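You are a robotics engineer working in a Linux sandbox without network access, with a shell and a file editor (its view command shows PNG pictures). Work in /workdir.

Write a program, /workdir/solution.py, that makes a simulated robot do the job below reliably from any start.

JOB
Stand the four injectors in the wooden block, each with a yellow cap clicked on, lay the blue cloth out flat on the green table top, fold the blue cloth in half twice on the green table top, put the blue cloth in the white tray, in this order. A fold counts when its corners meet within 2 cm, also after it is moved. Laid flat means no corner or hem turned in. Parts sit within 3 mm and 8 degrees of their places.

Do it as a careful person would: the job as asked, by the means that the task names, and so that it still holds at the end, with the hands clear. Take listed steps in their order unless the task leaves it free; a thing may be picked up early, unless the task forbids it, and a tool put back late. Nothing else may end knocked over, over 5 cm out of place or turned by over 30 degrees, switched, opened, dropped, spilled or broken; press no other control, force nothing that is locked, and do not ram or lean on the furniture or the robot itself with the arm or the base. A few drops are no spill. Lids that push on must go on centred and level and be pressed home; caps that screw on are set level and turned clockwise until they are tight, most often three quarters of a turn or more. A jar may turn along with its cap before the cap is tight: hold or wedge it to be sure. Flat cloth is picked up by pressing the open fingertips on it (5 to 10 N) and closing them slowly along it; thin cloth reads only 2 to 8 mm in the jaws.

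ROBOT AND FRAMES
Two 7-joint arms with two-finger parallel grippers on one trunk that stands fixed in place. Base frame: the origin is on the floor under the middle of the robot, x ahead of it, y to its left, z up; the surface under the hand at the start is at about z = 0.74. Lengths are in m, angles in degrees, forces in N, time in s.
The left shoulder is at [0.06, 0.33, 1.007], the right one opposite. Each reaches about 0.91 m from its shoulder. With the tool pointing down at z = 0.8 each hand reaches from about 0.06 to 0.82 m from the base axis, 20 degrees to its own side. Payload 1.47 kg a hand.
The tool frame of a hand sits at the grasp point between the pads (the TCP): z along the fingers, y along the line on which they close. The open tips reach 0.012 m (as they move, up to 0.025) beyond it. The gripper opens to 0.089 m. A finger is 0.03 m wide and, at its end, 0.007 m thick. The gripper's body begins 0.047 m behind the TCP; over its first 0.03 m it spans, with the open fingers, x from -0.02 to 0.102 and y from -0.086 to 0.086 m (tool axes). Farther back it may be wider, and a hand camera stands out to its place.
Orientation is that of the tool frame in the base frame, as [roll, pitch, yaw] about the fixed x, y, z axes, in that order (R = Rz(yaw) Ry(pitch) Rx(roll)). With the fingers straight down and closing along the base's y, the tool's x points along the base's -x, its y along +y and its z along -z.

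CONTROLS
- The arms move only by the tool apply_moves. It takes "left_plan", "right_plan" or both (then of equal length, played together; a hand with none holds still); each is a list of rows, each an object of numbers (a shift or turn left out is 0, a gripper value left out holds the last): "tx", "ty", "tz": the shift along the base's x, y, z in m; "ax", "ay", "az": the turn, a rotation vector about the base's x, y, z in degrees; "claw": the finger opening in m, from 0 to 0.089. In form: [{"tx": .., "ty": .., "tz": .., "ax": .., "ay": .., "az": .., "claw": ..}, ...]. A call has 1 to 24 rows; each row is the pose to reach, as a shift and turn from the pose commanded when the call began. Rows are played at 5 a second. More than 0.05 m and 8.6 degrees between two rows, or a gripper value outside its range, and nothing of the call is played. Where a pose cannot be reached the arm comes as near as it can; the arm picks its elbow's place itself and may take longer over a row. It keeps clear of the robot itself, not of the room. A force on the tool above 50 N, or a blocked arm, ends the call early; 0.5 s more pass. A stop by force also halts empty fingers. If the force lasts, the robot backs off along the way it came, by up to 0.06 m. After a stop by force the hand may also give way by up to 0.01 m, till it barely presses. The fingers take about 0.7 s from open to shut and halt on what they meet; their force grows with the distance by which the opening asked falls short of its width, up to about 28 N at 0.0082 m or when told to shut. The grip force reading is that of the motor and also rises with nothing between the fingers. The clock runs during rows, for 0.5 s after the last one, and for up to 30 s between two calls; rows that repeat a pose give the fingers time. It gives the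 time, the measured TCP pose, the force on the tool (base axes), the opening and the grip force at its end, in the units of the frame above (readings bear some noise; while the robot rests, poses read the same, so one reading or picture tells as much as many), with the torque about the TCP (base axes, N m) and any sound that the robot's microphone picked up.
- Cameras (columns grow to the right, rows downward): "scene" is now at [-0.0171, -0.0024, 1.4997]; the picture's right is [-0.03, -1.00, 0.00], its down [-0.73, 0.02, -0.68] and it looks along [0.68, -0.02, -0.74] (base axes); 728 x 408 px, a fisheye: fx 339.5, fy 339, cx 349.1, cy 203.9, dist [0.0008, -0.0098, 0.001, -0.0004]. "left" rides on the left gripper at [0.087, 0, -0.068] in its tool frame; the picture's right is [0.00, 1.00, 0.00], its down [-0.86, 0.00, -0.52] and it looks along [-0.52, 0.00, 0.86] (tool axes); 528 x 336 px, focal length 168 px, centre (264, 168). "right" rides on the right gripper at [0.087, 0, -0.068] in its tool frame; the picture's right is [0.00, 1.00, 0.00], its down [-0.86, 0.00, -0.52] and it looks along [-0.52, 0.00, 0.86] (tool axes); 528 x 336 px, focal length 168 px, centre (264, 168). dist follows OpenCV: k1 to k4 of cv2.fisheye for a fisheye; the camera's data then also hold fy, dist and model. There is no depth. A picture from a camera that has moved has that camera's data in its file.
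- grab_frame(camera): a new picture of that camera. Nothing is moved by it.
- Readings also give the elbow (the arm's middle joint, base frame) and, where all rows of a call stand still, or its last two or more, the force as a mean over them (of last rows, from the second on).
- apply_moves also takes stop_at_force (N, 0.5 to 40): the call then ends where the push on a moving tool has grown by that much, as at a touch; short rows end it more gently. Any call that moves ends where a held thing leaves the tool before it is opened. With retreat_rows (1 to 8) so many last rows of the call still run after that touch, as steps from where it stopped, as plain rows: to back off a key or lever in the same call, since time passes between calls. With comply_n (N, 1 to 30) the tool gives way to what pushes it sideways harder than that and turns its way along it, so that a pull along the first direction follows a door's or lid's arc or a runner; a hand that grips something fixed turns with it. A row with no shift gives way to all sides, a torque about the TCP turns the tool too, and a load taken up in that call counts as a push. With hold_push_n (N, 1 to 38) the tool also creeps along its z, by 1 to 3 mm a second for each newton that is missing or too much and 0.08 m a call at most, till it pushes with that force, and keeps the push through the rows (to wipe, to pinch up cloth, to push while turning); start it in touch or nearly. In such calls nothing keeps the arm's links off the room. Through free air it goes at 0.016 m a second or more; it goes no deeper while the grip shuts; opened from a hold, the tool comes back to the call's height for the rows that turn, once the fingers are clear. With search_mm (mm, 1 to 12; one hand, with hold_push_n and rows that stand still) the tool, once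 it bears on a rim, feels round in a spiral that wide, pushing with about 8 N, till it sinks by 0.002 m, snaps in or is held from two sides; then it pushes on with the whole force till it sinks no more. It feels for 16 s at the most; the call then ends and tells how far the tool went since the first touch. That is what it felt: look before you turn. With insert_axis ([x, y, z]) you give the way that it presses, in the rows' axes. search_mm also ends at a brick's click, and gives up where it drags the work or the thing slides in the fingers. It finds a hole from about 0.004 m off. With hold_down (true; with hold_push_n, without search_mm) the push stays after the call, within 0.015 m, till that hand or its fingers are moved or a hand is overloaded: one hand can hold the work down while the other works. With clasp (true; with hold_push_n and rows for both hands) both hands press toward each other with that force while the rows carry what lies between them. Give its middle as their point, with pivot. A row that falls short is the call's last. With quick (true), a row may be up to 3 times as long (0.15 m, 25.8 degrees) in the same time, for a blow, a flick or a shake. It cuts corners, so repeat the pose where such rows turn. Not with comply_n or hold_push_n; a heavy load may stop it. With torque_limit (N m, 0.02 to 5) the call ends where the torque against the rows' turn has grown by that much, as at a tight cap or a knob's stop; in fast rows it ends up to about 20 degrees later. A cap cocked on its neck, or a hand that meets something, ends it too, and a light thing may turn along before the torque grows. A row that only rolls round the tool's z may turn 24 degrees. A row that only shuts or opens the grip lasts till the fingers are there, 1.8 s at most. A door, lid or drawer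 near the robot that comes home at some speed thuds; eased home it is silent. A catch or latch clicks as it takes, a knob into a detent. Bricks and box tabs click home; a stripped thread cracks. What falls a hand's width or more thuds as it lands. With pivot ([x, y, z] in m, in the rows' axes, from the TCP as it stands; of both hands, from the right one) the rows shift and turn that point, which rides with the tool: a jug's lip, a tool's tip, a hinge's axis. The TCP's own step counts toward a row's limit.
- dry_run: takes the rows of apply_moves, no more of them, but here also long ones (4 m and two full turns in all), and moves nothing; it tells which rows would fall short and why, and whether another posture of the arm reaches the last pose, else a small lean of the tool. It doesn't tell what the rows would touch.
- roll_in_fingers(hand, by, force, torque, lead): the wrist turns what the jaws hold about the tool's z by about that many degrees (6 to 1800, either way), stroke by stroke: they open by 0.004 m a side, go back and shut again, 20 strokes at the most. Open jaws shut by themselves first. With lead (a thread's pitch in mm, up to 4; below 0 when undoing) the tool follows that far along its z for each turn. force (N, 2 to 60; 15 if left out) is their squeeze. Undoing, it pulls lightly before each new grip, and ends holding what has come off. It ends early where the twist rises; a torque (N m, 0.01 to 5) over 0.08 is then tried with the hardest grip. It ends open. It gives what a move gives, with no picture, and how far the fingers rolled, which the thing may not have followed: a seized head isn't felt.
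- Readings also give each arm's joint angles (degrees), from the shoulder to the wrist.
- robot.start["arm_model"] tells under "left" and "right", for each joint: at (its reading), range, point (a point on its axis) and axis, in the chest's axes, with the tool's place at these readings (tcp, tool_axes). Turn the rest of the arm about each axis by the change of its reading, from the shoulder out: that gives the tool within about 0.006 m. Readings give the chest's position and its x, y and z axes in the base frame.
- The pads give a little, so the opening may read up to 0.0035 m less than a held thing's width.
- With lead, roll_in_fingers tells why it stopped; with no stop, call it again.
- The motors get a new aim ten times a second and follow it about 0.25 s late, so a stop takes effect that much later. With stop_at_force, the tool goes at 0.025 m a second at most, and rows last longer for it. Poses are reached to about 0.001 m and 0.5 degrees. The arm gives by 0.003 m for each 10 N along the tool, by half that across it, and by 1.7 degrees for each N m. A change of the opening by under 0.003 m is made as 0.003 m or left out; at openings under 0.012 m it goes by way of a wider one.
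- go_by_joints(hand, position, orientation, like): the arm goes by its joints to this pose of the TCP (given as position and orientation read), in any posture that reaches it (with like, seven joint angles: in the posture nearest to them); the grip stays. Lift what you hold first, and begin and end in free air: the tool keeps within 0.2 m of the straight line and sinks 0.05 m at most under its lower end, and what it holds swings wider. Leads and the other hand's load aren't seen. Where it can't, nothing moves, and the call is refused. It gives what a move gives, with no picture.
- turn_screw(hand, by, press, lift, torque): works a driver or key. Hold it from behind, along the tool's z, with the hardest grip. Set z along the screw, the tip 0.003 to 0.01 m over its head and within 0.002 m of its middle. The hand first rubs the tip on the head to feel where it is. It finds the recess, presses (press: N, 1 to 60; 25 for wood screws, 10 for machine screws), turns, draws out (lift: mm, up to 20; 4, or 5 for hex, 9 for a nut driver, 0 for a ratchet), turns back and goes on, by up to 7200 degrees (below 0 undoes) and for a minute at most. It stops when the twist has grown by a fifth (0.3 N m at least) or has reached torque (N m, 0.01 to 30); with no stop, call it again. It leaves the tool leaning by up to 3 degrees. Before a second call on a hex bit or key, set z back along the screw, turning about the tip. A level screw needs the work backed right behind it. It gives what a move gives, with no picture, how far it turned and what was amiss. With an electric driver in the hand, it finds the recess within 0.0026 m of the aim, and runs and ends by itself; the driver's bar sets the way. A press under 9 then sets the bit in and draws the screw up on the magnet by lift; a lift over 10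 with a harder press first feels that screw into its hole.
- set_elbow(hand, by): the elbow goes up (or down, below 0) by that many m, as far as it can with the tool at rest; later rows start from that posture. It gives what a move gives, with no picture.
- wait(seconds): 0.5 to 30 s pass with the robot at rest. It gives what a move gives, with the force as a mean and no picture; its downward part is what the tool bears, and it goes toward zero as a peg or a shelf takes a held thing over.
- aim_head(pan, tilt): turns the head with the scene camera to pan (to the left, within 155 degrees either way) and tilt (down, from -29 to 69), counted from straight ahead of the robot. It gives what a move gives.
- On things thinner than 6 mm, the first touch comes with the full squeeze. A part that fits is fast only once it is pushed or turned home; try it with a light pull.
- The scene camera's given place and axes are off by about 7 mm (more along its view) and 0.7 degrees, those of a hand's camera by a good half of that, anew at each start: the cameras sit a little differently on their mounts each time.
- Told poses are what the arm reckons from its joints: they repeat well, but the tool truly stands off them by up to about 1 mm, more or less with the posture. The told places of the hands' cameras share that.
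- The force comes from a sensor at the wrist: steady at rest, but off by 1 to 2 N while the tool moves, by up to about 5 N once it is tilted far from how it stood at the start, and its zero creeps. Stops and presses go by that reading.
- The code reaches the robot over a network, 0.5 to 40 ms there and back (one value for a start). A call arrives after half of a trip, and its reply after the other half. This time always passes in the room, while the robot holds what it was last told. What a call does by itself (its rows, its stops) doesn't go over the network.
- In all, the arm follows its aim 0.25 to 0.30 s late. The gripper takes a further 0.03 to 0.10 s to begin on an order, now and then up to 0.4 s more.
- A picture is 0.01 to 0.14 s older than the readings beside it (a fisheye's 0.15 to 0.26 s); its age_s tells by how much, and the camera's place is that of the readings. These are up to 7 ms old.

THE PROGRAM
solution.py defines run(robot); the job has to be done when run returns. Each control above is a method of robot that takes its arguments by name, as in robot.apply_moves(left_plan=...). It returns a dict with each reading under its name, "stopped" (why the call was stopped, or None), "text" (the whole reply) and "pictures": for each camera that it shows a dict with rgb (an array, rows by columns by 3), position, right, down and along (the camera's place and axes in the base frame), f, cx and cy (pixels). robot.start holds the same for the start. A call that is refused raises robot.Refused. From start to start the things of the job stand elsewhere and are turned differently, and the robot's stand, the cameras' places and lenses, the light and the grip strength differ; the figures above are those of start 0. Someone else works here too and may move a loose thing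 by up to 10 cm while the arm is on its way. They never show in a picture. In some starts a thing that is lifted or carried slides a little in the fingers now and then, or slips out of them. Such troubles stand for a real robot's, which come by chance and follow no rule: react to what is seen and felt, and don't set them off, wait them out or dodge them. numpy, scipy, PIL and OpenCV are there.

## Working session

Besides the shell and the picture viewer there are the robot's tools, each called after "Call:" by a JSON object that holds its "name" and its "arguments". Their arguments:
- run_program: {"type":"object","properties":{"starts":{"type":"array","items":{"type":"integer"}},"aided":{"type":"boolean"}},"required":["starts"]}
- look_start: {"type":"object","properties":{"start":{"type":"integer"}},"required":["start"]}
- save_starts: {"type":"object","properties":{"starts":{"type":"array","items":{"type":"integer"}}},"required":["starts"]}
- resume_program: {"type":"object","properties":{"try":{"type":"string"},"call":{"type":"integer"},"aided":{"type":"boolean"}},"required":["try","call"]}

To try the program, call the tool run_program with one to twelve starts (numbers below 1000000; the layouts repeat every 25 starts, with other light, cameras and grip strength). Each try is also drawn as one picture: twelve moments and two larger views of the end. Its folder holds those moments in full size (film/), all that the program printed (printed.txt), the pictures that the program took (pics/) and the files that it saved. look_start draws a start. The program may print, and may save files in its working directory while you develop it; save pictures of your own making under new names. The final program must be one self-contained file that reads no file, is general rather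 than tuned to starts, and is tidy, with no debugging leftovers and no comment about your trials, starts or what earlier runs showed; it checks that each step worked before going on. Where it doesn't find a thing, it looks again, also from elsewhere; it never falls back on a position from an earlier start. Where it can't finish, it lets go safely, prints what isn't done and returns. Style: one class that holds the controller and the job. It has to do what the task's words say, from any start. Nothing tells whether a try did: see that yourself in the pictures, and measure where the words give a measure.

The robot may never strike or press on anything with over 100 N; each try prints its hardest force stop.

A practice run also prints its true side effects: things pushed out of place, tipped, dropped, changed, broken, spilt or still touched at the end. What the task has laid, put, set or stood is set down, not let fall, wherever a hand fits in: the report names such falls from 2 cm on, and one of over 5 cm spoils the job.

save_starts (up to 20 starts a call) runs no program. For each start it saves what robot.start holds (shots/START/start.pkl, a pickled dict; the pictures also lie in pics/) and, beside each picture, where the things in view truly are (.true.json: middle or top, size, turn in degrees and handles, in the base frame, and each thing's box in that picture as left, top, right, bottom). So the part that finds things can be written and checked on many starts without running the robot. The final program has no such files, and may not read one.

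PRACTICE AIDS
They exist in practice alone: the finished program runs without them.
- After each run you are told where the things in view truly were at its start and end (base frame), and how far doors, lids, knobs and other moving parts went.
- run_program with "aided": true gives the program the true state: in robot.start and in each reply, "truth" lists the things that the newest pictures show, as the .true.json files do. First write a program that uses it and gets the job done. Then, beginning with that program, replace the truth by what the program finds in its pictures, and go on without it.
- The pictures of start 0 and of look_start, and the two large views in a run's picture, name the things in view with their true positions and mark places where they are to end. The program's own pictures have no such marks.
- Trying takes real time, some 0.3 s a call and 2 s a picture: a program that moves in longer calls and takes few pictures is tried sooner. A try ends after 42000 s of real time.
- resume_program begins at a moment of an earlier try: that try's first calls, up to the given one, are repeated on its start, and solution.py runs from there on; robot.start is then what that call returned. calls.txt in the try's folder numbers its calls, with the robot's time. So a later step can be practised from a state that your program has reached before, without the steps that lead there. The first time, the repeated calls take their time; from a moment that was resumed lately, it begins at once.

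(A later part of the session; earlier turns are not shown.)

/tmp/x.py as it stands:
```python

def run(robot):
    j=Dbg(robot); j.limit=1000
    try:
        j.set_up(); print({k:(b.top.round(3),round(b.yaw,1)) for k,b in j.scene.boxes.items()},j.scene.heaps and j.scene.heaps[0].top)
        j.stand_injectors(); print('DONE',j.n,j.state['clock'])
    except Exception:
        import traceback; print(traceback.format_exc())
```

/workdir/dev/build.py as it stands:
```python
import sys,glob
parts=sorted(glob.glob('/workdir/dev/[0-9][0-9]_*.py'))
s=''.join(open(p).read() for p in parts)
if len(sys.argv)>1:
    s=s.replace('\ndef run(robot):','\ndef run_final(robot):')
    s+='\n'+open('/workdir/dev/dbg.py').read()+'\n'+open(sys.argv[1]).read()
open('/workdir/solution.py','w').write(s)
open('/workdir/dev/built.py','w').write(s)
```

Call:
{"name": "run_program", "arguments": {"starts": [53,54,62,64,60], "aided": true}}

```text
start 53: the program ran to its end; ended at 1388 s after 684 calls; force stops 0; side effects: none; picture: runs/029_start53/film.png
truly, at the start (base frame, m): tested injector middle [0.525, 0.381, 0.784], turned -92.0 degrees; tested injector middle [0.354, 0.3, 0.765], turned 85.0 degrees; tested injector middle [0.52, 0.252, 0.802], turned -90.0 degrees; tested injector middle [0.478, 0.138, 0.753], turned -114.0 degrees; yellow dust cap middle [0.311, 0.306, 0.759], turned 75.0 degrees; yellow dust cap middle [0.28, 0.247, 0.749], turned 88.0 degrees; yellow dust cap middle [0.285, 0.384, 0.748], turned 47.0 degrees; yellow dust cap middle [0.306, 0.201, 0.759], turned -95.0 degrees; blue cloth middle [0.438, -0.409, 0.759], its own corners [[0.553, -0.391, 0.76], [0.475, -0.46, 0.741], [0.374, -0.438, 0.741], [0.451, -0.324, 0.744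]], 23% lying open; green table top top [0.62, 0.09, 0.74], turned -90.0 degrees; cloth tray top [0.695, 0.215, 0.744], turned -92.0 degrees; carrying block middle [0.422, 0.275, 0.777], turned -90.0 degrees; injector board middle [0.43, 0.275, 0.77], turned -90.0 degrees; red peg middle [0.635, -0.255, 0.746], turned -4.0 degrees; yellow peg middle [0.635, -0.305, 0.746], turned 5.0 degrees; peg tin middle [0.745, -0.275, 0.755], turned 0.0 degrees
truly, at the end (base frame, m): tested injector middle [0.423, 0.346, 0.804], turned -175.0 degrees; tested injector middle [0.419, 0.208, 0.804], turned 121.0 degrees; tested injector middle [0.421, 0.3, 0.804], turned -89.0 degrees; tested injector middle [0.42, 0.254, 0.804], turned 122.0 degrees; blue cloth middle [0.438, -0.409, 0.759], its own corners [[0.553, -0.391, 0.76], [0.475, -0.46, 0.741], [0.374, -0.438, 0.741], [0.451, -0.324, 0.744]], 23% lying open; green table top top [0.62, 0.09, 0.74], turned -90.0 degrees; cloth tray top [0.695, 0.215, 0.744], turned -92.0 degrees; red peg middle [0.635, -0.255, 0.746], turned -4.0 degrees; yellow peg middle [0.635, -0.305, 0.746], turned 5.0 degrees; carrying block middle [0.421, 0.277, 0.777], turned -92.0 degrees; injector board middle [0.43, 0.275, 0.77], turned -90.0 degrees; peg tin middle [0.745, -0.275, 0.755], turned 0.0 degrees; white tray middle [0.695, 0.215, 0.751], turned -92.0 degrees

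start 54: the program ran to its end; ended at 16 s after 10 calls; force stops 0; side effects: none; picture: runs/029_start54/film.png
truly, at the start (base frame, m): tested injector middle [0.623, 0.387, 0.764], turned 27.0 degrees; tested injector middle [0.633, 0.459, 0.764], turned -16.0 degrees; tested injector middle [0.67, 0.352, 0.802], turned -90.0 degrees; tested injector middle [0.67, 0.306, 0.802], turned -90.0 degrees; yellow dust cap middle [0.485, 0.444, 0.759], turned -90.0 degrees; yellow dust cap middle [0.459, 0.243, 0.747], turned 0.0 degrees; yellow dust cap middle [0.487, 0.239, 0.747], turned 27.0 degrees; blue cloth middle [0.543, -0.251, 0.763], its own corners [[0.652, -0.252, 0.753], [0.571, -0.303, 0.741], [0.498, -0.261, 0.741], [0.58, -0.164, 0.742]], 22% lying open; green table top top [0.77, 0.19, 0.74], turned -90.0 degrees; cloth tray top [0.84, 0.375, 0.744], turned -90.0 degrees; carrying block middle [0.572, 0.375, 0.777], turned -90.0 degrees; injector board middle [0.58, 0.375, 0.77], turned -90.0 degrees
truly, at the end (base frame, m): tested injector middle [0.623, 0.387, 0.764], turned 27.0 degrees; tested injector middle [0.633, 0.459, 0.764], turned -16.0 degrees; tested injector middle [0.67, 0.352, 0.802], turned -90.0 degrees; tested injector middle [0.67, 0.306, 0.802], turned -90.0 degrees; yellow dust cap middle [0.485, 0.444, 0.759], turned -90.0 degrees; yellow dust cap middle [0.459, 0.243, 0.747], turned 0.0 degrees; yellow dust cap middle [0.487, 0.239, 0.747], turned 27.0 degrees; blue cloth middle [0.543, -0.251, 0.763], its own corners [[0.652, -0.252, 0.753], [0.571, -0.303, 0.741], [0.498, -0.261, 0.741], [0.58, -0.164, 0.742]], 22% lying open; green table top top [0.77, 0.19, 0.74], turned -90.0 degrees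; cloth tray top [0.84, 0.375, 0.744], turned -90.0 degrees; carrying block middle [0.572, 0.375, 0.777], turned -90.0 degrees; injector board middle [0.58, 0.375, 0.77], turned -90.0 degrees; orange t-shirt middle [0.563, 0.658, 0.783], its own corners (two of the hem, then the upper outer ends) [[0.444, 0.657, 0.749], [0.601, 0.674, 0.745], [0.465, 0.542, 0.756], [0.485, 0.739, 0.749]], the middle of its top edge [0.692, 0.587, 0.746], 14% lying open; laundry tray middle [0.57, 0.649, 0.762], turned -90.0 degrees

start 62: the program ran to its end; ended at 1969 s after 1000 calls; force stops 0; side effects: none; picture: runs/029_start62/film.png
truly, at the start (base frame, m): tested injector middle [0.52, 0.394, 0.802], turned -90.0 degrees; tested injector middle [0.481, 0.396, 0.764], turned -161.0 degrees; tested injector middle [0.461, 0.345, 0.764], turned 0.0 degrees; tested injector middle [0.479, 0.264, 0.781], turned -53.0 degrees; yellow dust cap middle [0.346, 0.268, 0.759], turned -115.0 degrees; yellow dust cap middle [0.331, 0.433, 0.748], turned 0.0 degrees; yellow dust cap middle [0.31, 0.193, 0.747], turned -105.0 degrees; yellow dust cap middle [0.372, 0.409, 0.759], turned -101.0 degrees; blue cloth middle [0.448, -0.339, 0.76], its own corners [[0.555, -0.309, 0.747], [0.512, -0.403, 0.741], [0.357, -0.345, 0.741], [0.446, -0.255, 0.748]], 24% lying open; green table top top [0.62, 0.14, 0.74], turned -90.0 degrees; cloth tray top [0.723, 0.309, 0.744], turned -85.0 degrees; carrying block middle [0.418, 0.325, 0.777], turned -91.0 degrees; injector board middle [0.43, 0.325, 0.77], turned -90.0 degrees; red peg middle [0.635, -0.205, 0.746], turned -4.0 degrees; yellow peg middle [0.635, -0.255, 0.746], turned 5.0 degrees; peg tin middle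 [0.745, -0.225, 0.755], turned 0.0 degrees
truly, at the end (base frame, m):

start 64: the program ran to its end; ended at 1890 s after 1000 calls; force stops 0; side effects: inj block tipped; inj block on the floor; inj on the floor; inj cap1 on the floor; picture: runs/029_start64/film.png
truly, at the start (base frame, m): tested injector middle [0.57, 0.344, 0.802], turned -90.0 degrees; tested injector middle [0.398, 0.389, 0.753], turned -93.0 degrees; tested injector middle [0.539, 0.275, 0.764], turned 29.0 degrees; tested injector middle [0.541, 0.331, 0.764], turned -121.0 degrees; yellow dust cap middle [0.396, 0.32, 0.759], turned -52.0 degrees; yellow dust cap middle [0.352, 0.303, 0.759], turned -93.0 degrees; yellow dust cap middle [0.385, 0.252, 0.759], turned -90.0 degrees; blue cloth middle [0.466, -0.377, 0.759], its own corners [[0.584, -0.356, 0.76], [0.52, -0.441, 0.741], [0.421, -0.38, 0.741], [0.467, -0.29, 0.756]], 25% lying open; green table top top [0.67, 0.09, 0.74], turned -90.0 degrees; cloth tray top [0.77, 0.208, 0.744], turned -103.0 degrees; carrying block middle [0.469, 0.275, 0.777], turned -90.0 degrees; injector board middle [0.48, 0.275, 0.77], turned -90.0 degrees
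truly, at the end (base frame, m): tested injector middle [0.401, 0.108, 0.753], turned 74.0 degrees; yellow dust cap middle [0.556, 0.02, 0.747], turned -68.0 degrees; yellow dust cap middle [-0.77, 0.174, 0.009], turned 87.0 degrees; yellow dust cap middle [0.496, 0.079, 0.747], turned -106.0 degrees; blue cloth middle [0.466, -0.377, 0.759], its own corners [[0.584, -0.356, 0.76], [0.52, -0.441, 0.741], [0.421, -0.38, 0.741], [0.467, -0.29, 0.756]], 25% lying open; red peg middle [0.685, -0.255, 0.746], turned -4.0 degrees; peg tin middle [0.795, -0.275, 0.755], turned 0.0 degrees; yellow peg middle [0.685, -0.305, 0.746], turned 5.0 degrees; white tray middle [0.77, 0.208, 0.751], turned -103.0 degrees

start 60: the program ran to its end; ended at 1877 s after 1000 calls; force stops 0; side effects: none; picture: runs/029_start60/film.png
truly, at the start (base frame, m): tested injector middle [0.34, 0.209, 0.752], turned 80.0 degrees; tested injector middle [0.479, 0.329, 0.764], turned 159.0 degrees; tested injector middle [0.52, 0.302, 0.802], turned -90.0 degrees; tested injector middle [0.52, 0.256, 0.802], turned -90.0 degrees; yellow dust cap middle [0.335, 0.394, 0.759], turned -90.0 degrees; yellow dust cap middle [0.305, 0.35, 0.759], turned 135.0 degrees; yellow dust cap middle [0.331, 0.432, 0.748], turned -1.0 degrees; blue cloth middle [0.44, -0.289, 0.761], its own corners [[0.544, -0.249, 0.759], [0.49, -0.36, 0.741], [0.381, -0.234, 0.741], [0.479, -0.219, 0.741]], 24% lying open; green table top top [0.62, 0.14, 0.74], turned -90.0 degrees; cloth tray top [0.721, 0.298, 0.744], turned -96.0 degrees; carrying block middle [0.422, 0.325, 0.777], turned -90.0 degrees; injector board middle [0.43, 0.325, 0.77], turned -90.0 degrees; red peg middle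 [0.635, -0.205, 0.746], turned -4.0 degrees; yellow peg middle [0.635, -0.255, 0.746], turned 5.0 degrees; orange t-shirt middle [0.413, 0.605, 0.783], its own corners (two of the hem, then the upper outer ends) [[0.294, 0.605, 0.749], [0.452, 0.621, 0.745], [0.314, 0.49, 0.756], [0.335, 0.686, 0.749]], the middle of its top edge [0.541, 0.534, 0.746], 14% lying open; laundry tray middle [0.42, 0.597, 0.762], turned -90.0 degrees
truly, at the end (base frame, m): tested injector middle [0.418, 0.253, 0.804], turned -135.0 degrees; tested injector middle [0.417, 0.299, 0.804], turned 168.0 degrees; tested injector middle [0.415, 0.391, 0.804], turned -120.0 degrees; tested injector middle [0.417, 0.345, 0.804], turned -87.0 degrees; yellow dust cap middle [0.417, 0.345, 0.845], turned -119.0 degrees; yellow dust cap middle [0.417, 0.299, 0.845], turned 75.0 degrees; yellow dust cap middle [0.415, 0.391, 0.845], turned -148.0 degrees; blue cloth middle [0.44, -0.289, 0.761], its own corners [[0.544, -0.249, 0.759], [0.49, -0.36, 0.741], [0.381, -0.234, 0.741], [0.479, -0.219, 0.741]], 24% lying open; green table top top [0.62, 0.14, 0.74], turned -90.0 degrees; cloth tray top [0.721, 0.298, 0.744], turned -96.0 degrees; carrying block middle [0.417, 0.322, 0.777], turned -89.0 degrees; orange t-shirt middle [0.413, 0.612, 0.783], its own corners (two of the hem, then the upper outer ends) [[0.294, 0.612, 0.749], [0.452, 0.629, 0.745], [0.314, 0.497, 0.756], [0.335, 0.693, 0.749]], the middle of its top edge [0.541, 0.542, 0.746], 14% lying open; injector board middle [0.43, 0.325, 0.77], turned -90.0 degrees; laundry tray middle [0.42, 0.604, 0.762], turned -90.0 degrees
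```

```bash
cd /workdir && ./lg2.sh 029_start64 | grep -v refit | head -50; tail -4 runs/029_start54/log.txt | cut -c1-200
```

```text
== 029_start64
#80 S8 blk(-10,1)-0 ir0 i(62,0,12)121 i(55,62,12)-26!err8 i(-80,115,0)0 c(-129,28,7)^ c(-95,-23,7)^ c(-84,45,7)^ c(109,-23,7)^ n7
 #103 TAKE i(90,69,50) c0.2 (0,0,0) -> (0,0,0) (-10,70,52) (19,0,39)
 sink 0.0113 [-0.7 -0.2 -0.6] 0.022
#137 S8 blk(-10,0)-0 ib0 i(62,56,12)149 c(-77,75,7)^ n7
 #156 TAKE c(-95,-23,7) c0.7 (-15,10,0) -> (-30,10,0) (15,-195,-5) (0,0,29)
#191 S8 blk(-10,0)-0 ib0 i(56,61,12)-27!err7 c(16,-196,-5)^ n7
 #216 TAKE c(-78,75,7) c0.7 (15,20,0) -> (0,20,0) (75,-255,-5) (0,10,29)
#253 S8 blk(-10,0)-0 ib0 c(76,-254,-5)^ n7
 slide block [-0.055 0.0004 -0.] 0.0195 [0.4696 0.2756 0.8105]
#307 S8 blk(-65,1)-1 ib0 i(61,58,12)-29 n7
 #320 TAKE i(60,57,20) c1.8 (-30,-1,0) -> (48,10,0) (15,-330,0) (-20,0,26)
 no hold 0.0231 None
#354 S8 blk(-65,1)-1 ib0 n7
 #373 TAKE i(61,58,20) c3.0 (150,1,0) -> (48,-10,0) (0,-330,0) (-29,0,33)
 no hold 0.0231 None
#408 S8 blk(-65,1)-1 ib0 n7
 #427 TAKE i(64,56,12) c3.7 (-29,0,-15) -> (48,0,0) (15,-330,0) (33,0,39)
 #435 TEXT heard: thud
 #436 TEXT heard: thud, thud, thud, thud
#474 S11 blk(-84,24)-1 i(1,-324,0)-129 i(-102,140,0)0 i(-158,-110,0)88 c(69,-33,8)-67!tilt0 c(57,-232,-5)^ c(-4,-172,-5)^ n6
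 #481 TAKE i(-102,140,0) c2.1 (-89,0,-4) -> (-41,15,-4) (-75,-240,0) E (8,-10,87)
#529 S11 blk(-84,24)-1 ib0 i(257,-530,0)48 n6
#570 S11 blk(-84,24)-1 ib0 n6
 #582 TAKE i(2,-321,0) c2.0 (51,-30,0) -> (-60,60,0) (-84,47,52) (19,0,39)
 sink -0.0082 [0.5 1.4 -1.1] 0.0244
#627 S11 blk(-84,24)-1 ib0ib1 i(266,-543,0)108 n5
#675 S11 blk(-84,24)-1 ib0ib1 i(281,-518,0)-154 n5
 #688 TAKE i(-157,-110,0) c1.2 (-92,0,0) -> (48,0,0) (-15,-300,0) (12,0,39)
#734 S11 blk(-84,24)-1 ib0ib1 i(-15,-299,0)-131 i(-48,-267,0)50 n5
 #743 TAKE i(-16,-299,0) c1.9 (48,-30,0) -> (-45,60,0) (-84,1,52) (19,0,39)
 sink -0.0066 [0.2 1.3 -1.2] 0.0252
#788 S11 blk(-84,24)-1 ib0ib1 i(-59,-42,12)-32 n5
 #803 TAKE i(-48,-268,0) c1.9 (-129,-30,0) -> (-45,60,0) (-84,1,52) (19,0,39)
 sink -0.0049 [0.8 1.4 -1.7] 0.0224
#850 S11 blk(-84,24)-1 ib0ib1 i(264,-543,0)106 i(41,86,12)-46 n5
 #876 TAKE i(40,86,12) c1.4 (-46,10,0) -> (48,10,0) (-15,-300,0) (12,0,39)
#923 S11 blk(-84,24)-1 ib0ib1 i(-20,-295,0)49 i(-98,-144,0)-15 n5
 #935 TAKE i(-20,-296,0) c1.9 (-132,-30,0) -> (-45,60,0) (-84,1,52) (19,0,39)
 sink -0.0058 [0.7 1.4 -1.4] 0.022
#982 S11 blk(-84,24)-1 ib0ib1 i(-69,-39,12)-36 i(267,-543,0)109 n5
Traceback (most recent call last):
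 File "solution.py", line 1554, in run
 j.stand_injs(); print('DONE',j.n,j.state['clock'])
 ~~~~~~~~~~~~~~~~~^^
 File "solution.py", line 1483, in stand_injs
 idle = 0 if self.next_step() else idle + 1
 ~~~~~~~~~~~~~~^^
 File "solution.py", line 1461, in next_step
 if any(map(self.insert, lying)) or any(map(self.move_out, lying)) or any(map(self.make_room, lying)):
  File "solution.py", line 876, in swing
    raise Trouble(f"the {hand} hand cannot reach where it has to go")
<run_path>.Trouble: the right hand cannot reach where it has to go
```

```bash
cd /workdir && ls && wc -l dev/*.py && ls runs | tail -20 && cat lg2.sh b.sh
```

```text
__pycache__
b.sh
data
dev
dev_old
lg.sh
lg2.sh
pics
runs
shots
solution.py
start0
tab.py
v.sh
    91 dev/00_head.py
   119 dev/02_pictures.py
    95 dev/03_shapes.py
   306 dev/04_finding.py
   111 dev/05_planning.py
   207 dev/10_motion.py
   164 dev/11_looking.py
   168 dev/12_handling.py
   226 dev/13_injectors.py
    33 dev/base0.py
     8 dev/build.py
  1556 dev/built.py
    59 dev/dbg.py
    30 dev/e1.py
    23 dev/e10.py
    14 dev/e11.py
    33 dev/e12.py
     7 dev/e13.py
     8 dev/e14.py
    54 dev/e2.py
    26 dev/e3.py
    13 dev/e4.py
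    15 dev/e5.py
    16 dev/e6.py
    24 dev/e7.py
    14 dev/e8.py
     9 dev/e9.py
     0 dev/ecommon.py
     6 dev/ed.py
    15 dev/mont.py
    27 dev/off.py
     9 dev/show.py
    15 dev/t1.py
    37 dev/t2.py
    32 dev/t3.py
    29 dev/t4.py
    23 dev/tcommon.py
  3622 total
026_start36
026_start37
026_start39
027_start26
027_start27
027_start28
027_start29
027_start37
027_start39
028_start52
028_start53
028_start54
028_start60
028_start62
028_start64
029_start53
029_start54
029_start60
029_start62
029_start64
#!/bin/bash
# condensed log with surveys shown as differences
python3 - "$@" <<'PY'
import sys,re,glob
for d in sorted(glob.glob('/workdir/runs/'+sys.argv[1]+'*')):
    print('==',d.split('/')[-1]); prev=[]; lo,hi=(int(x) for x in (sys.argv[2:4] or (0,99999))); n=0
    for l in open(d+'/log.txt'):
        l=re.sub(r'array|np.float64','',l.rstrip()); l=re.sub(r' +',' ',l).replace('[ ','[').replace(' ]',']').replace('injector','inj')
        l=re.sub(r'(\.\d{4})\d+',r'\1',l)
        l=l.replace('; the commanded pose is now the measured one','').replace('apply_moves stopped in ','')
        if l.startswith(('cal','{')) or 'it sank and' in l or 'since the first touch' in l or l.endswith('can: row 1') or l.startswith(' elbow'): continue
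        m=re.search(r'#(\d+)',l); n=int(m[1]) if m else n
        if re.match(r'#\d+ S\d',l):
            w=l.split(); cur=[]; out=[]
            for x in w[3:]:
                m=re.match(r'([ic])\((-?\d+),(-?\d+),(-?\d+)\)',x)
                if not m: out.append(x); continue
                p=(m[1],int(m[2]),int(m[3])); cur.append(p)
                if not any(q[0]==p[0] and abs(q[1]-p[1])+abs(q[2]-p[2])<9 for q in prev): out.append(x)
            prev=cur; l=' '.join(w[:3]+out)+' n%d'%len(cur)
        if lo<=n<=hi: print(l[:200])
PY
#!/bin/bash
cd /workdir; (cat dev/ecommon.py; echo; cat "$@") > /tmp/x.py; python3 dev/build.py /tmp/x.py; python3 -m py_compile solution.py
```

```bash
cd /workdir && cat dev/00_head.py dev/02_pictures.py dev/03_shapes.py
```

```text
"""Stand four capped injectors in the block, then spread, fold and put away the blue cloth."""
from functools import lru_cache
from itertools import combinations, product
from types import SimpleNamespace as Record

import cv2
import numpy as np
from scipy import ndimage
from scipy.optimize import least_squares, minimize
from scipy.spatial.transform import Rotation

HANDS = ("left", "right")
OTHER = {"left": "right", "right": "left"}
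SIDE = {"left": 1.0, "right": -1.0}
UP = np.array([0.0, 0.0, 1.0])
DOWN = np.diag([1.0, -1.0, -1.0])
OPEN = 0.089
TIP = 0.025
ROOMY, TIGHT = 0.0028, 0.001
CAMERA_AT = np.array([0.087, 0.0, -0.068])
CAMERA_AXES = np.array([[0.0, 1.0, 0.0], [-0.8557, 0.0, -0.5175], [-0.5175, 0.0, 0.8557]]).T
TABLE_COLOUR = np.array([86, 110, 90], np.float32)


class Trouble(Exception):
    """A step could not be done."""


# ---------------------------------------------------------------------- geometry

def unit(v):
    v = np.asarray(v, float)
    return v / max(np.linalg.norm(v), 1e-12)


def apart(a, b):
    """The level distance between two places."""
    return float(np.hypot(a[0] - b[0], a[1] - b[1]))


def heading(degrees):
    return np.array([np.cos(np.radians(degrees)), np.sin(np.radians(degrees)), 0.0])


def bearing(v):
    return float(np.degrees(np.arctan2(v[1], v[0])))


def wrap(degrees, period=360.0):
    return (degrees + period / 2) % period - period / 2


def at(xy, z):
    return np.array([xy[0], xy[1], z], float)


def spin(vector):
    """The rotation matrix of a rotation vector in radians."""
    return cv2.Rodrigues(np.asarray(vector, float))[0]


def attitude(yaw, pitch=0.0, roll=0.0):
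    """Tool axes, counted from fingers down and camera ahead; a pitch below 0 points the fingers ahead."""
    return Rotation.from_euler("ZYX", [yaw, pitch, roll], degrees=True).as_matrix() @ DOWN


def tip_reach(opening):
    """How far the fingertips stand beyond the TCP at this opening."""
    return -0.030 + np.sqrt(0.055 ** 2 - (opening / 2 - 0.009) ** 2)


def arm_chain(model, joints):
    """The tool's place and axes in the chest's frame, and the Jacobian, at these joint angles."""
    turn, shift, points, axes = np.eye(3), np.zeros(3), [], []
    for point, axis, change in zip(model.point, model.axis, np.radians(joints - model.at)):
        points.append(turn @ point + shift)
        axes.append(turn @ axis)
        turn = turn @ spin(axis * change)
        shift = points[-1] - turn @ point
    place = turn @ model.tcp + shift
    return place, turn @ model.tool_axes.T, np.hstack([np.cross(axes, place - points), axes]).T


def strain(joints):
    """0 for a posture at ease, 1 and more near a joint's end, full stretch or the straight wrist."""
    if joints is None:
        return np.inf
    return max(0.0, (-joints[1] - 30) / 35, (joints[3] - 130) / 30, (75 - joints[3]) / 35,
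               (abs(joints[4]) - 60) / 60, (50 - joints[5]) / 30, (joints[5] - 125) / 30,
               (abs(joints[6]) - 125) / 40)


# ---------------------------------------------------------------------- pictures

@lru_cache(maxsize=None)
def gripper_mask():
    """The pixels of a hand's picture that its own open gripper leaves free."""
    mask = np.ones((336, 528), np.uint8)
    outline = np.array([(0, 336), (0, 300), (85, 285), (128, 232), (168, 197), (198, 197), (206, 232), (180, 275)])
    cv2.fillPoly(mask, [np.vstack([outline, (outline * [-1, 1] + [528, 0])[::-1]]).astype(np.int32)], 0)
    return mask > 0


def make_view(picture, error, gain=1.0):
    """A picture with its camera's place and axes corrected by the error of the mount."""
    told = np.array([picture["right"], picture["down"], picture["along"]], float).T
    rgb = np.minimum(np.asarray(picture["rgb"], np.float32) * gain, 255 * np.min(gain))
    return Record(picture=picture, rgb=rgb, free=gripper_mask(),
                  place=np.asarray(picture["position"], float) + told @ error[:3], axes=told @ spin(error[3:]),
                  f=picture["f"], centre=np.array([picture["cx"], picture["cy"]]) - 0.5)


def project(view, points):
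    local = (np.asarray(points) - view.place) @ view.axes
    return view.centre + view.f * local[..., :2] / np.maximum(local[..., 2:], 1e-3)


def rays(view, pixels):
    flat = (np.asarray(pixels, float) - view.centre) / view.f
    return np.concatenate([flat, np.ones_like(flat[..., :1])], axis=-1) @ view.axes.T


def on_level(view, pixels, z):
    """Where the rays through these pixels meet the level z."""
    ray = rays(view, pixels)
    return view.place + ray * (z - view.place[2]) / np.minimum(ray[..., 2:], -1e-3)


def sample(image, pixels):
    """An image's values at these pixels, 0 outside it."""
    grid = np.asarray(pixels, np.float32)
    flat = grid if grid.ndim == 3 else grid.reshape(1, -1, 2)
    values = cv2.remap(image.astype(np.float32, copy=False), flat, None, cv2.INTER_LINEAR)
    return values.reshape(grid.shape[:-1] + image.shape[2:])


def level_grid(middle, half, step):
    """Places on the level of a middle point; rows run along x, columns along y."""
    along_x, along_y = (np.arange(-round(h / step), round(h / step) + 1) * step for h in np.broadcast_to(half, 2))
    return np.asarray(middle, float) + np.stack(np.meshgrid(along_x, along_y, [0.0], indexing="ij"), axis=-1)[:, :, 0]


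def from_above(view, grid):
    """The colours that a view shows at the places of a grid, and which of these it sees."""
    pixels = project(view, grid)
    return sample(view.rgb, pixels), sample(view.free, pixels) > 0.99


def tints(rgb):
    """Red against green and blue against green, both free of brightness."""
    logs = np.log(rgb + 6.0)
    return logs[..., 0] - logs[..., 1], logs[..., 2] - logs[..., 1]


def is_green(rgb):
    red, blue = tints(rgb)
    return (red < -0.12) & (blue < -0.06) & (rgb[..., 1] > 25)


def table_matches(views, middle):
    """Pixel pairs that show the same spot of the table's pattern in two views."""
    grid = level_grid(middle, 0.17, 0.001)
    maps = []
    for view in views:
        rgb, seen = from_above(view, grid)
        pattern = np.dstack([tints(rgb)[0], np.log(rgb.sum(axis=-1) + 18.0)])
        pattern = cv2.GaussianBlur(pattern, (0, 0), 1.2) - cv2.GaussianBlur(pattern, (0, 0), 7.0)
        plain = cv2.blur(is_green(rgb).astype(np.float32), (41, 41)) > 0.45
        near = np.linalg.norm(grid - view.place, axis=-1) < 0.34
        maps.append((pattern, ndimage.minimum_filter(seen, 51, mode="constant") & plain & near))
    matches = []
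    for a, b in combinations(range(len(views)), 2):
        usable = maps[a][1] & maps[b][1]
        usable[:36] = usable[-36:] = usable[:, :36] = usable[:, -36:] = False
        spots = cv2.goodFeaturesToTrack(maps[a][0][..., 0].copy(), 40, 0.02, 16, mask=usable.astype(np.uint8), blockSize=15)
        for column, row in [] if spots is None else spots[:, 0].astype(int):
            patch = maps[a][0][row - 17:row + 18, column - 17:column + 18]
            score = cv2.matchTemplate(maps[b][0][row - 35:row + 36, column - 35:column + 36], patch, cv2.TM_CCOEFF_NORMED)
            i, k = np.unravel_index(np.argmax(score), score.shape)
            if score[i, k] > 0.7 and 0 < i < 36 and 0 < k < 36:
                fine = [(s[0] - s[2]) / (2 * (s[0] - 2 * s[1] + s[2]) - 1e-9) for s in (score[i - 1:i + 2, k], score[i, k - 1:k + 2])]
                moved = grid[row, column] + at(np.add(fine, [i - 18, k - 18]) * 0.001, 0)
                matches.append((a, b, *project(views[a], grid[row, column]), *project(views[b], moved)))
    return np.array(matches).reshape(-1, 6)


def mount_error(pictures, middle):
    """The camera's shift and turn on its mount that make its views of the table agree, and how well they do."""
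    error = np.zeros(6)
    for _ in range(2):
        views = [make_view(picture, error) for picture in pictures]
        matches = table_matches(views, middle)
        if len(matches) < 25:
            return error, np.inf

        def misfit(trial):
            ends = np.zeros((2, len(matches), 3))
            for index, (picture, shift) in enumerate(zip(pictures, trial[6:].reshape(-1, 3))):
                view = make_view(dict(picture, rgb=0, position=picture["position"] + shift), trial[:6])
                for end in range(2):
                    own = matches[:, end] == index
                    ends[end, own] = on_level(view, matches[own, 2 + 2 * end:4 + 2 * end], middle[2])
            gaps = (ends[0] - ends[1])[:, :2].ravel() / 0.0005
            return np.r_[gaps / (1 + gaps ** 2) ** 0.25, trial / spreads]

        spreads = np.repeat([0.004, 0.006, 0.0004], [3, 3, 3 * len(pictures)])
        fit = least_squares(misfit, np.r_[error, np.zeros(3 * len(pictures))], x_scale=spreads)
        error = fit.x[:6]
    return error, float(np.median(np.abs(fit.fun)) * 0.0005)


# ---------------------------------------------------------------------- shapes

# Round things as stacked cylinders (from, to, radius) along an axis that points up when they stand.
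PROFILES = {"injector": np.array([(-45, -30, 3.5), (-30, -1.5, 9.5), (-1.5, 29, 12), (29, 35, 8), (35, 45, 6)]) / 1000,
            "cap": np.array([(-7, 7, 8.5)]) / 1000}
SIZES = {"block": (0.054, 0.184, 0.050), "rack": (0.0365, 0.182, 0.048), "board": (0.270, 0.200, 0.012),
         "tray": (0.235, 0.235, 0.022), "basket": (0.264, 0.290, 0.045)}
RACK_ON_BOARD = 0.090
HOLES = np.array([0.069, 0.023, -0.023, -0.069])
HOLE_RADIUS = 0.010


def make_box(top, yaw, size):
    """An upright box, given by the middle of its top."""
    half = np.asarray(size, float) / 2
    return Record(top=np.asarray(top, float), yaw=yaw, half=half, place=top - half * UP, turn=spin(UP * np.radians(yaw)))


def make_thing(kind, place, axis, seat=("loose", 0)):
    return Record(kind=kind, place=np.asarray(place, float), axis=unit(axis), seat=seat,
                  misfit=9.0, seen=False, sound=False, sure=0.0, cost=0.0, examined=False)


def holes_of(box):
    return box.top + np.outer(HOLES, box.turn[:, 1])


def rack_parts(rack):
    """The two plates of the rack as one slab, and its two end walls."""
    depth, length, height = 2 * rack.half
    return [make_box(rack.top, rack.yaw, (depth, length, 0.024))] + [
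        make_box(rack.top + rack.turn[:, 1] * side * (length / 2 - 0.002), rack.yaw, (depth, 0.004, height)) for side in (1, -1)]


def box_distance(box, points):
    x, y, z = np.moveaxis(np.abs((points - box.place) @ box.turn) - box.half, -1, 0)
    return np.sqrt(x.clip(0) ** 2 + y.clip(0) ** 2 + z.clip(0) ** 2) + np.minimum(np.maximum(np.maximum(x, y), z), 0)


def thing_distance(thing, points):
    offset = points - thing.place
    along = offset @ thing.axis
    across = np.sqrt(np.maximum(offset ** 2 @ np.ones(3) - along ** 2, 0))
    nearest = np.inf
    for low, high, radius in PROFILES[thing.kind]:
        ends, side = np.maximum(low - along, along - high), across - radius
        nearest = np.minimum(nearest, np.sqrt(ends.clip(0) ** 2 + side.clip(0) ** 2) + np.minimum(np.maximum(ends, side), 0))
    return nearest


def depth_below(kind, rise):
    """How far a thing reaches below its middle when its axis has this upward part."""
    low, high, radius = PROFILES[kind].T
    rise = np.asarray(rise, float)[..., None]
    return (np.maximum(-low * rise, -high * rise) + radius * np.sqrt(np.maximum(1 - rise ** 2, 0))).max(axis=-1)


def frame_of(axis):
    """Axes whose third is the given one and whose first is level."""
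    level = unit(np.cross(UP, axis)) if abs(axis[2]) < 0.999 else unit(np.cross([0.0, 1.0, 0.0], axis))
    return np.column_stack([level, np.cross(axis, level), axis])


def skin_of(thing):
    """Points on the surface of a thing."""
    ring = np.array([heading(angle) for angle in range(0, 360, 45)])
    local = [ring * radius + UP * along for low, high, radius in PROFILES[thing.kind] for along in np.linspace(low, high, 3)]
    return thing.place + np.vstack(local) @ frame_of(thing.axis).T


def entry_depth(box, origin, directions):
    """How far rays run before they enter a box; infinite for those that miss it."""
    start, slope = (origin - box.place) @ box.turn, directions @ box.turn + 1e-9
    one, two = (-box.half - start) / slope, (box.half - start) / slope
    enter, leave = np.minimum(one, two).max(axis=-1), np.maximum(one, two).min(axis=-1)
    return np.where((enter < leave) & (enter > 0), enter, np.inf)


def outline_distance(thing, origin, directions):
    """How far rays of unit length pass outside a thing (below 0: through it)."""
    offset = thing.place - origin
    miss = directions * (directions @ offset)[:, None] - offset
    facing = directions @ thing.axis
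    sine = np.sqrt(np.maximum(1 - facing ** 2, 1e-6))
    along = miss @ thing.axis / sine
    across = np.sqrt(np.maximum((miss ** 2).sum(axis=1) - along ** 2, 0))
    angles = np.radians([0, 12, 28, 48, 69, 90])[:, None]
    girth = np.sqrt((np.cos(angles) * facing) ** 2 + np.sin(angles) ** 2)
    nearest = np.inf
    for low, high, radius in PROFILES[thing.kind]:
        past = np.maximum(low * sine - along, along - high * sine)
        nearest = np.minimum(nearest, (past * np.cos(angles) + across * np.sin(angles) - radius * girth).max(axis=0))
    return nearest
```

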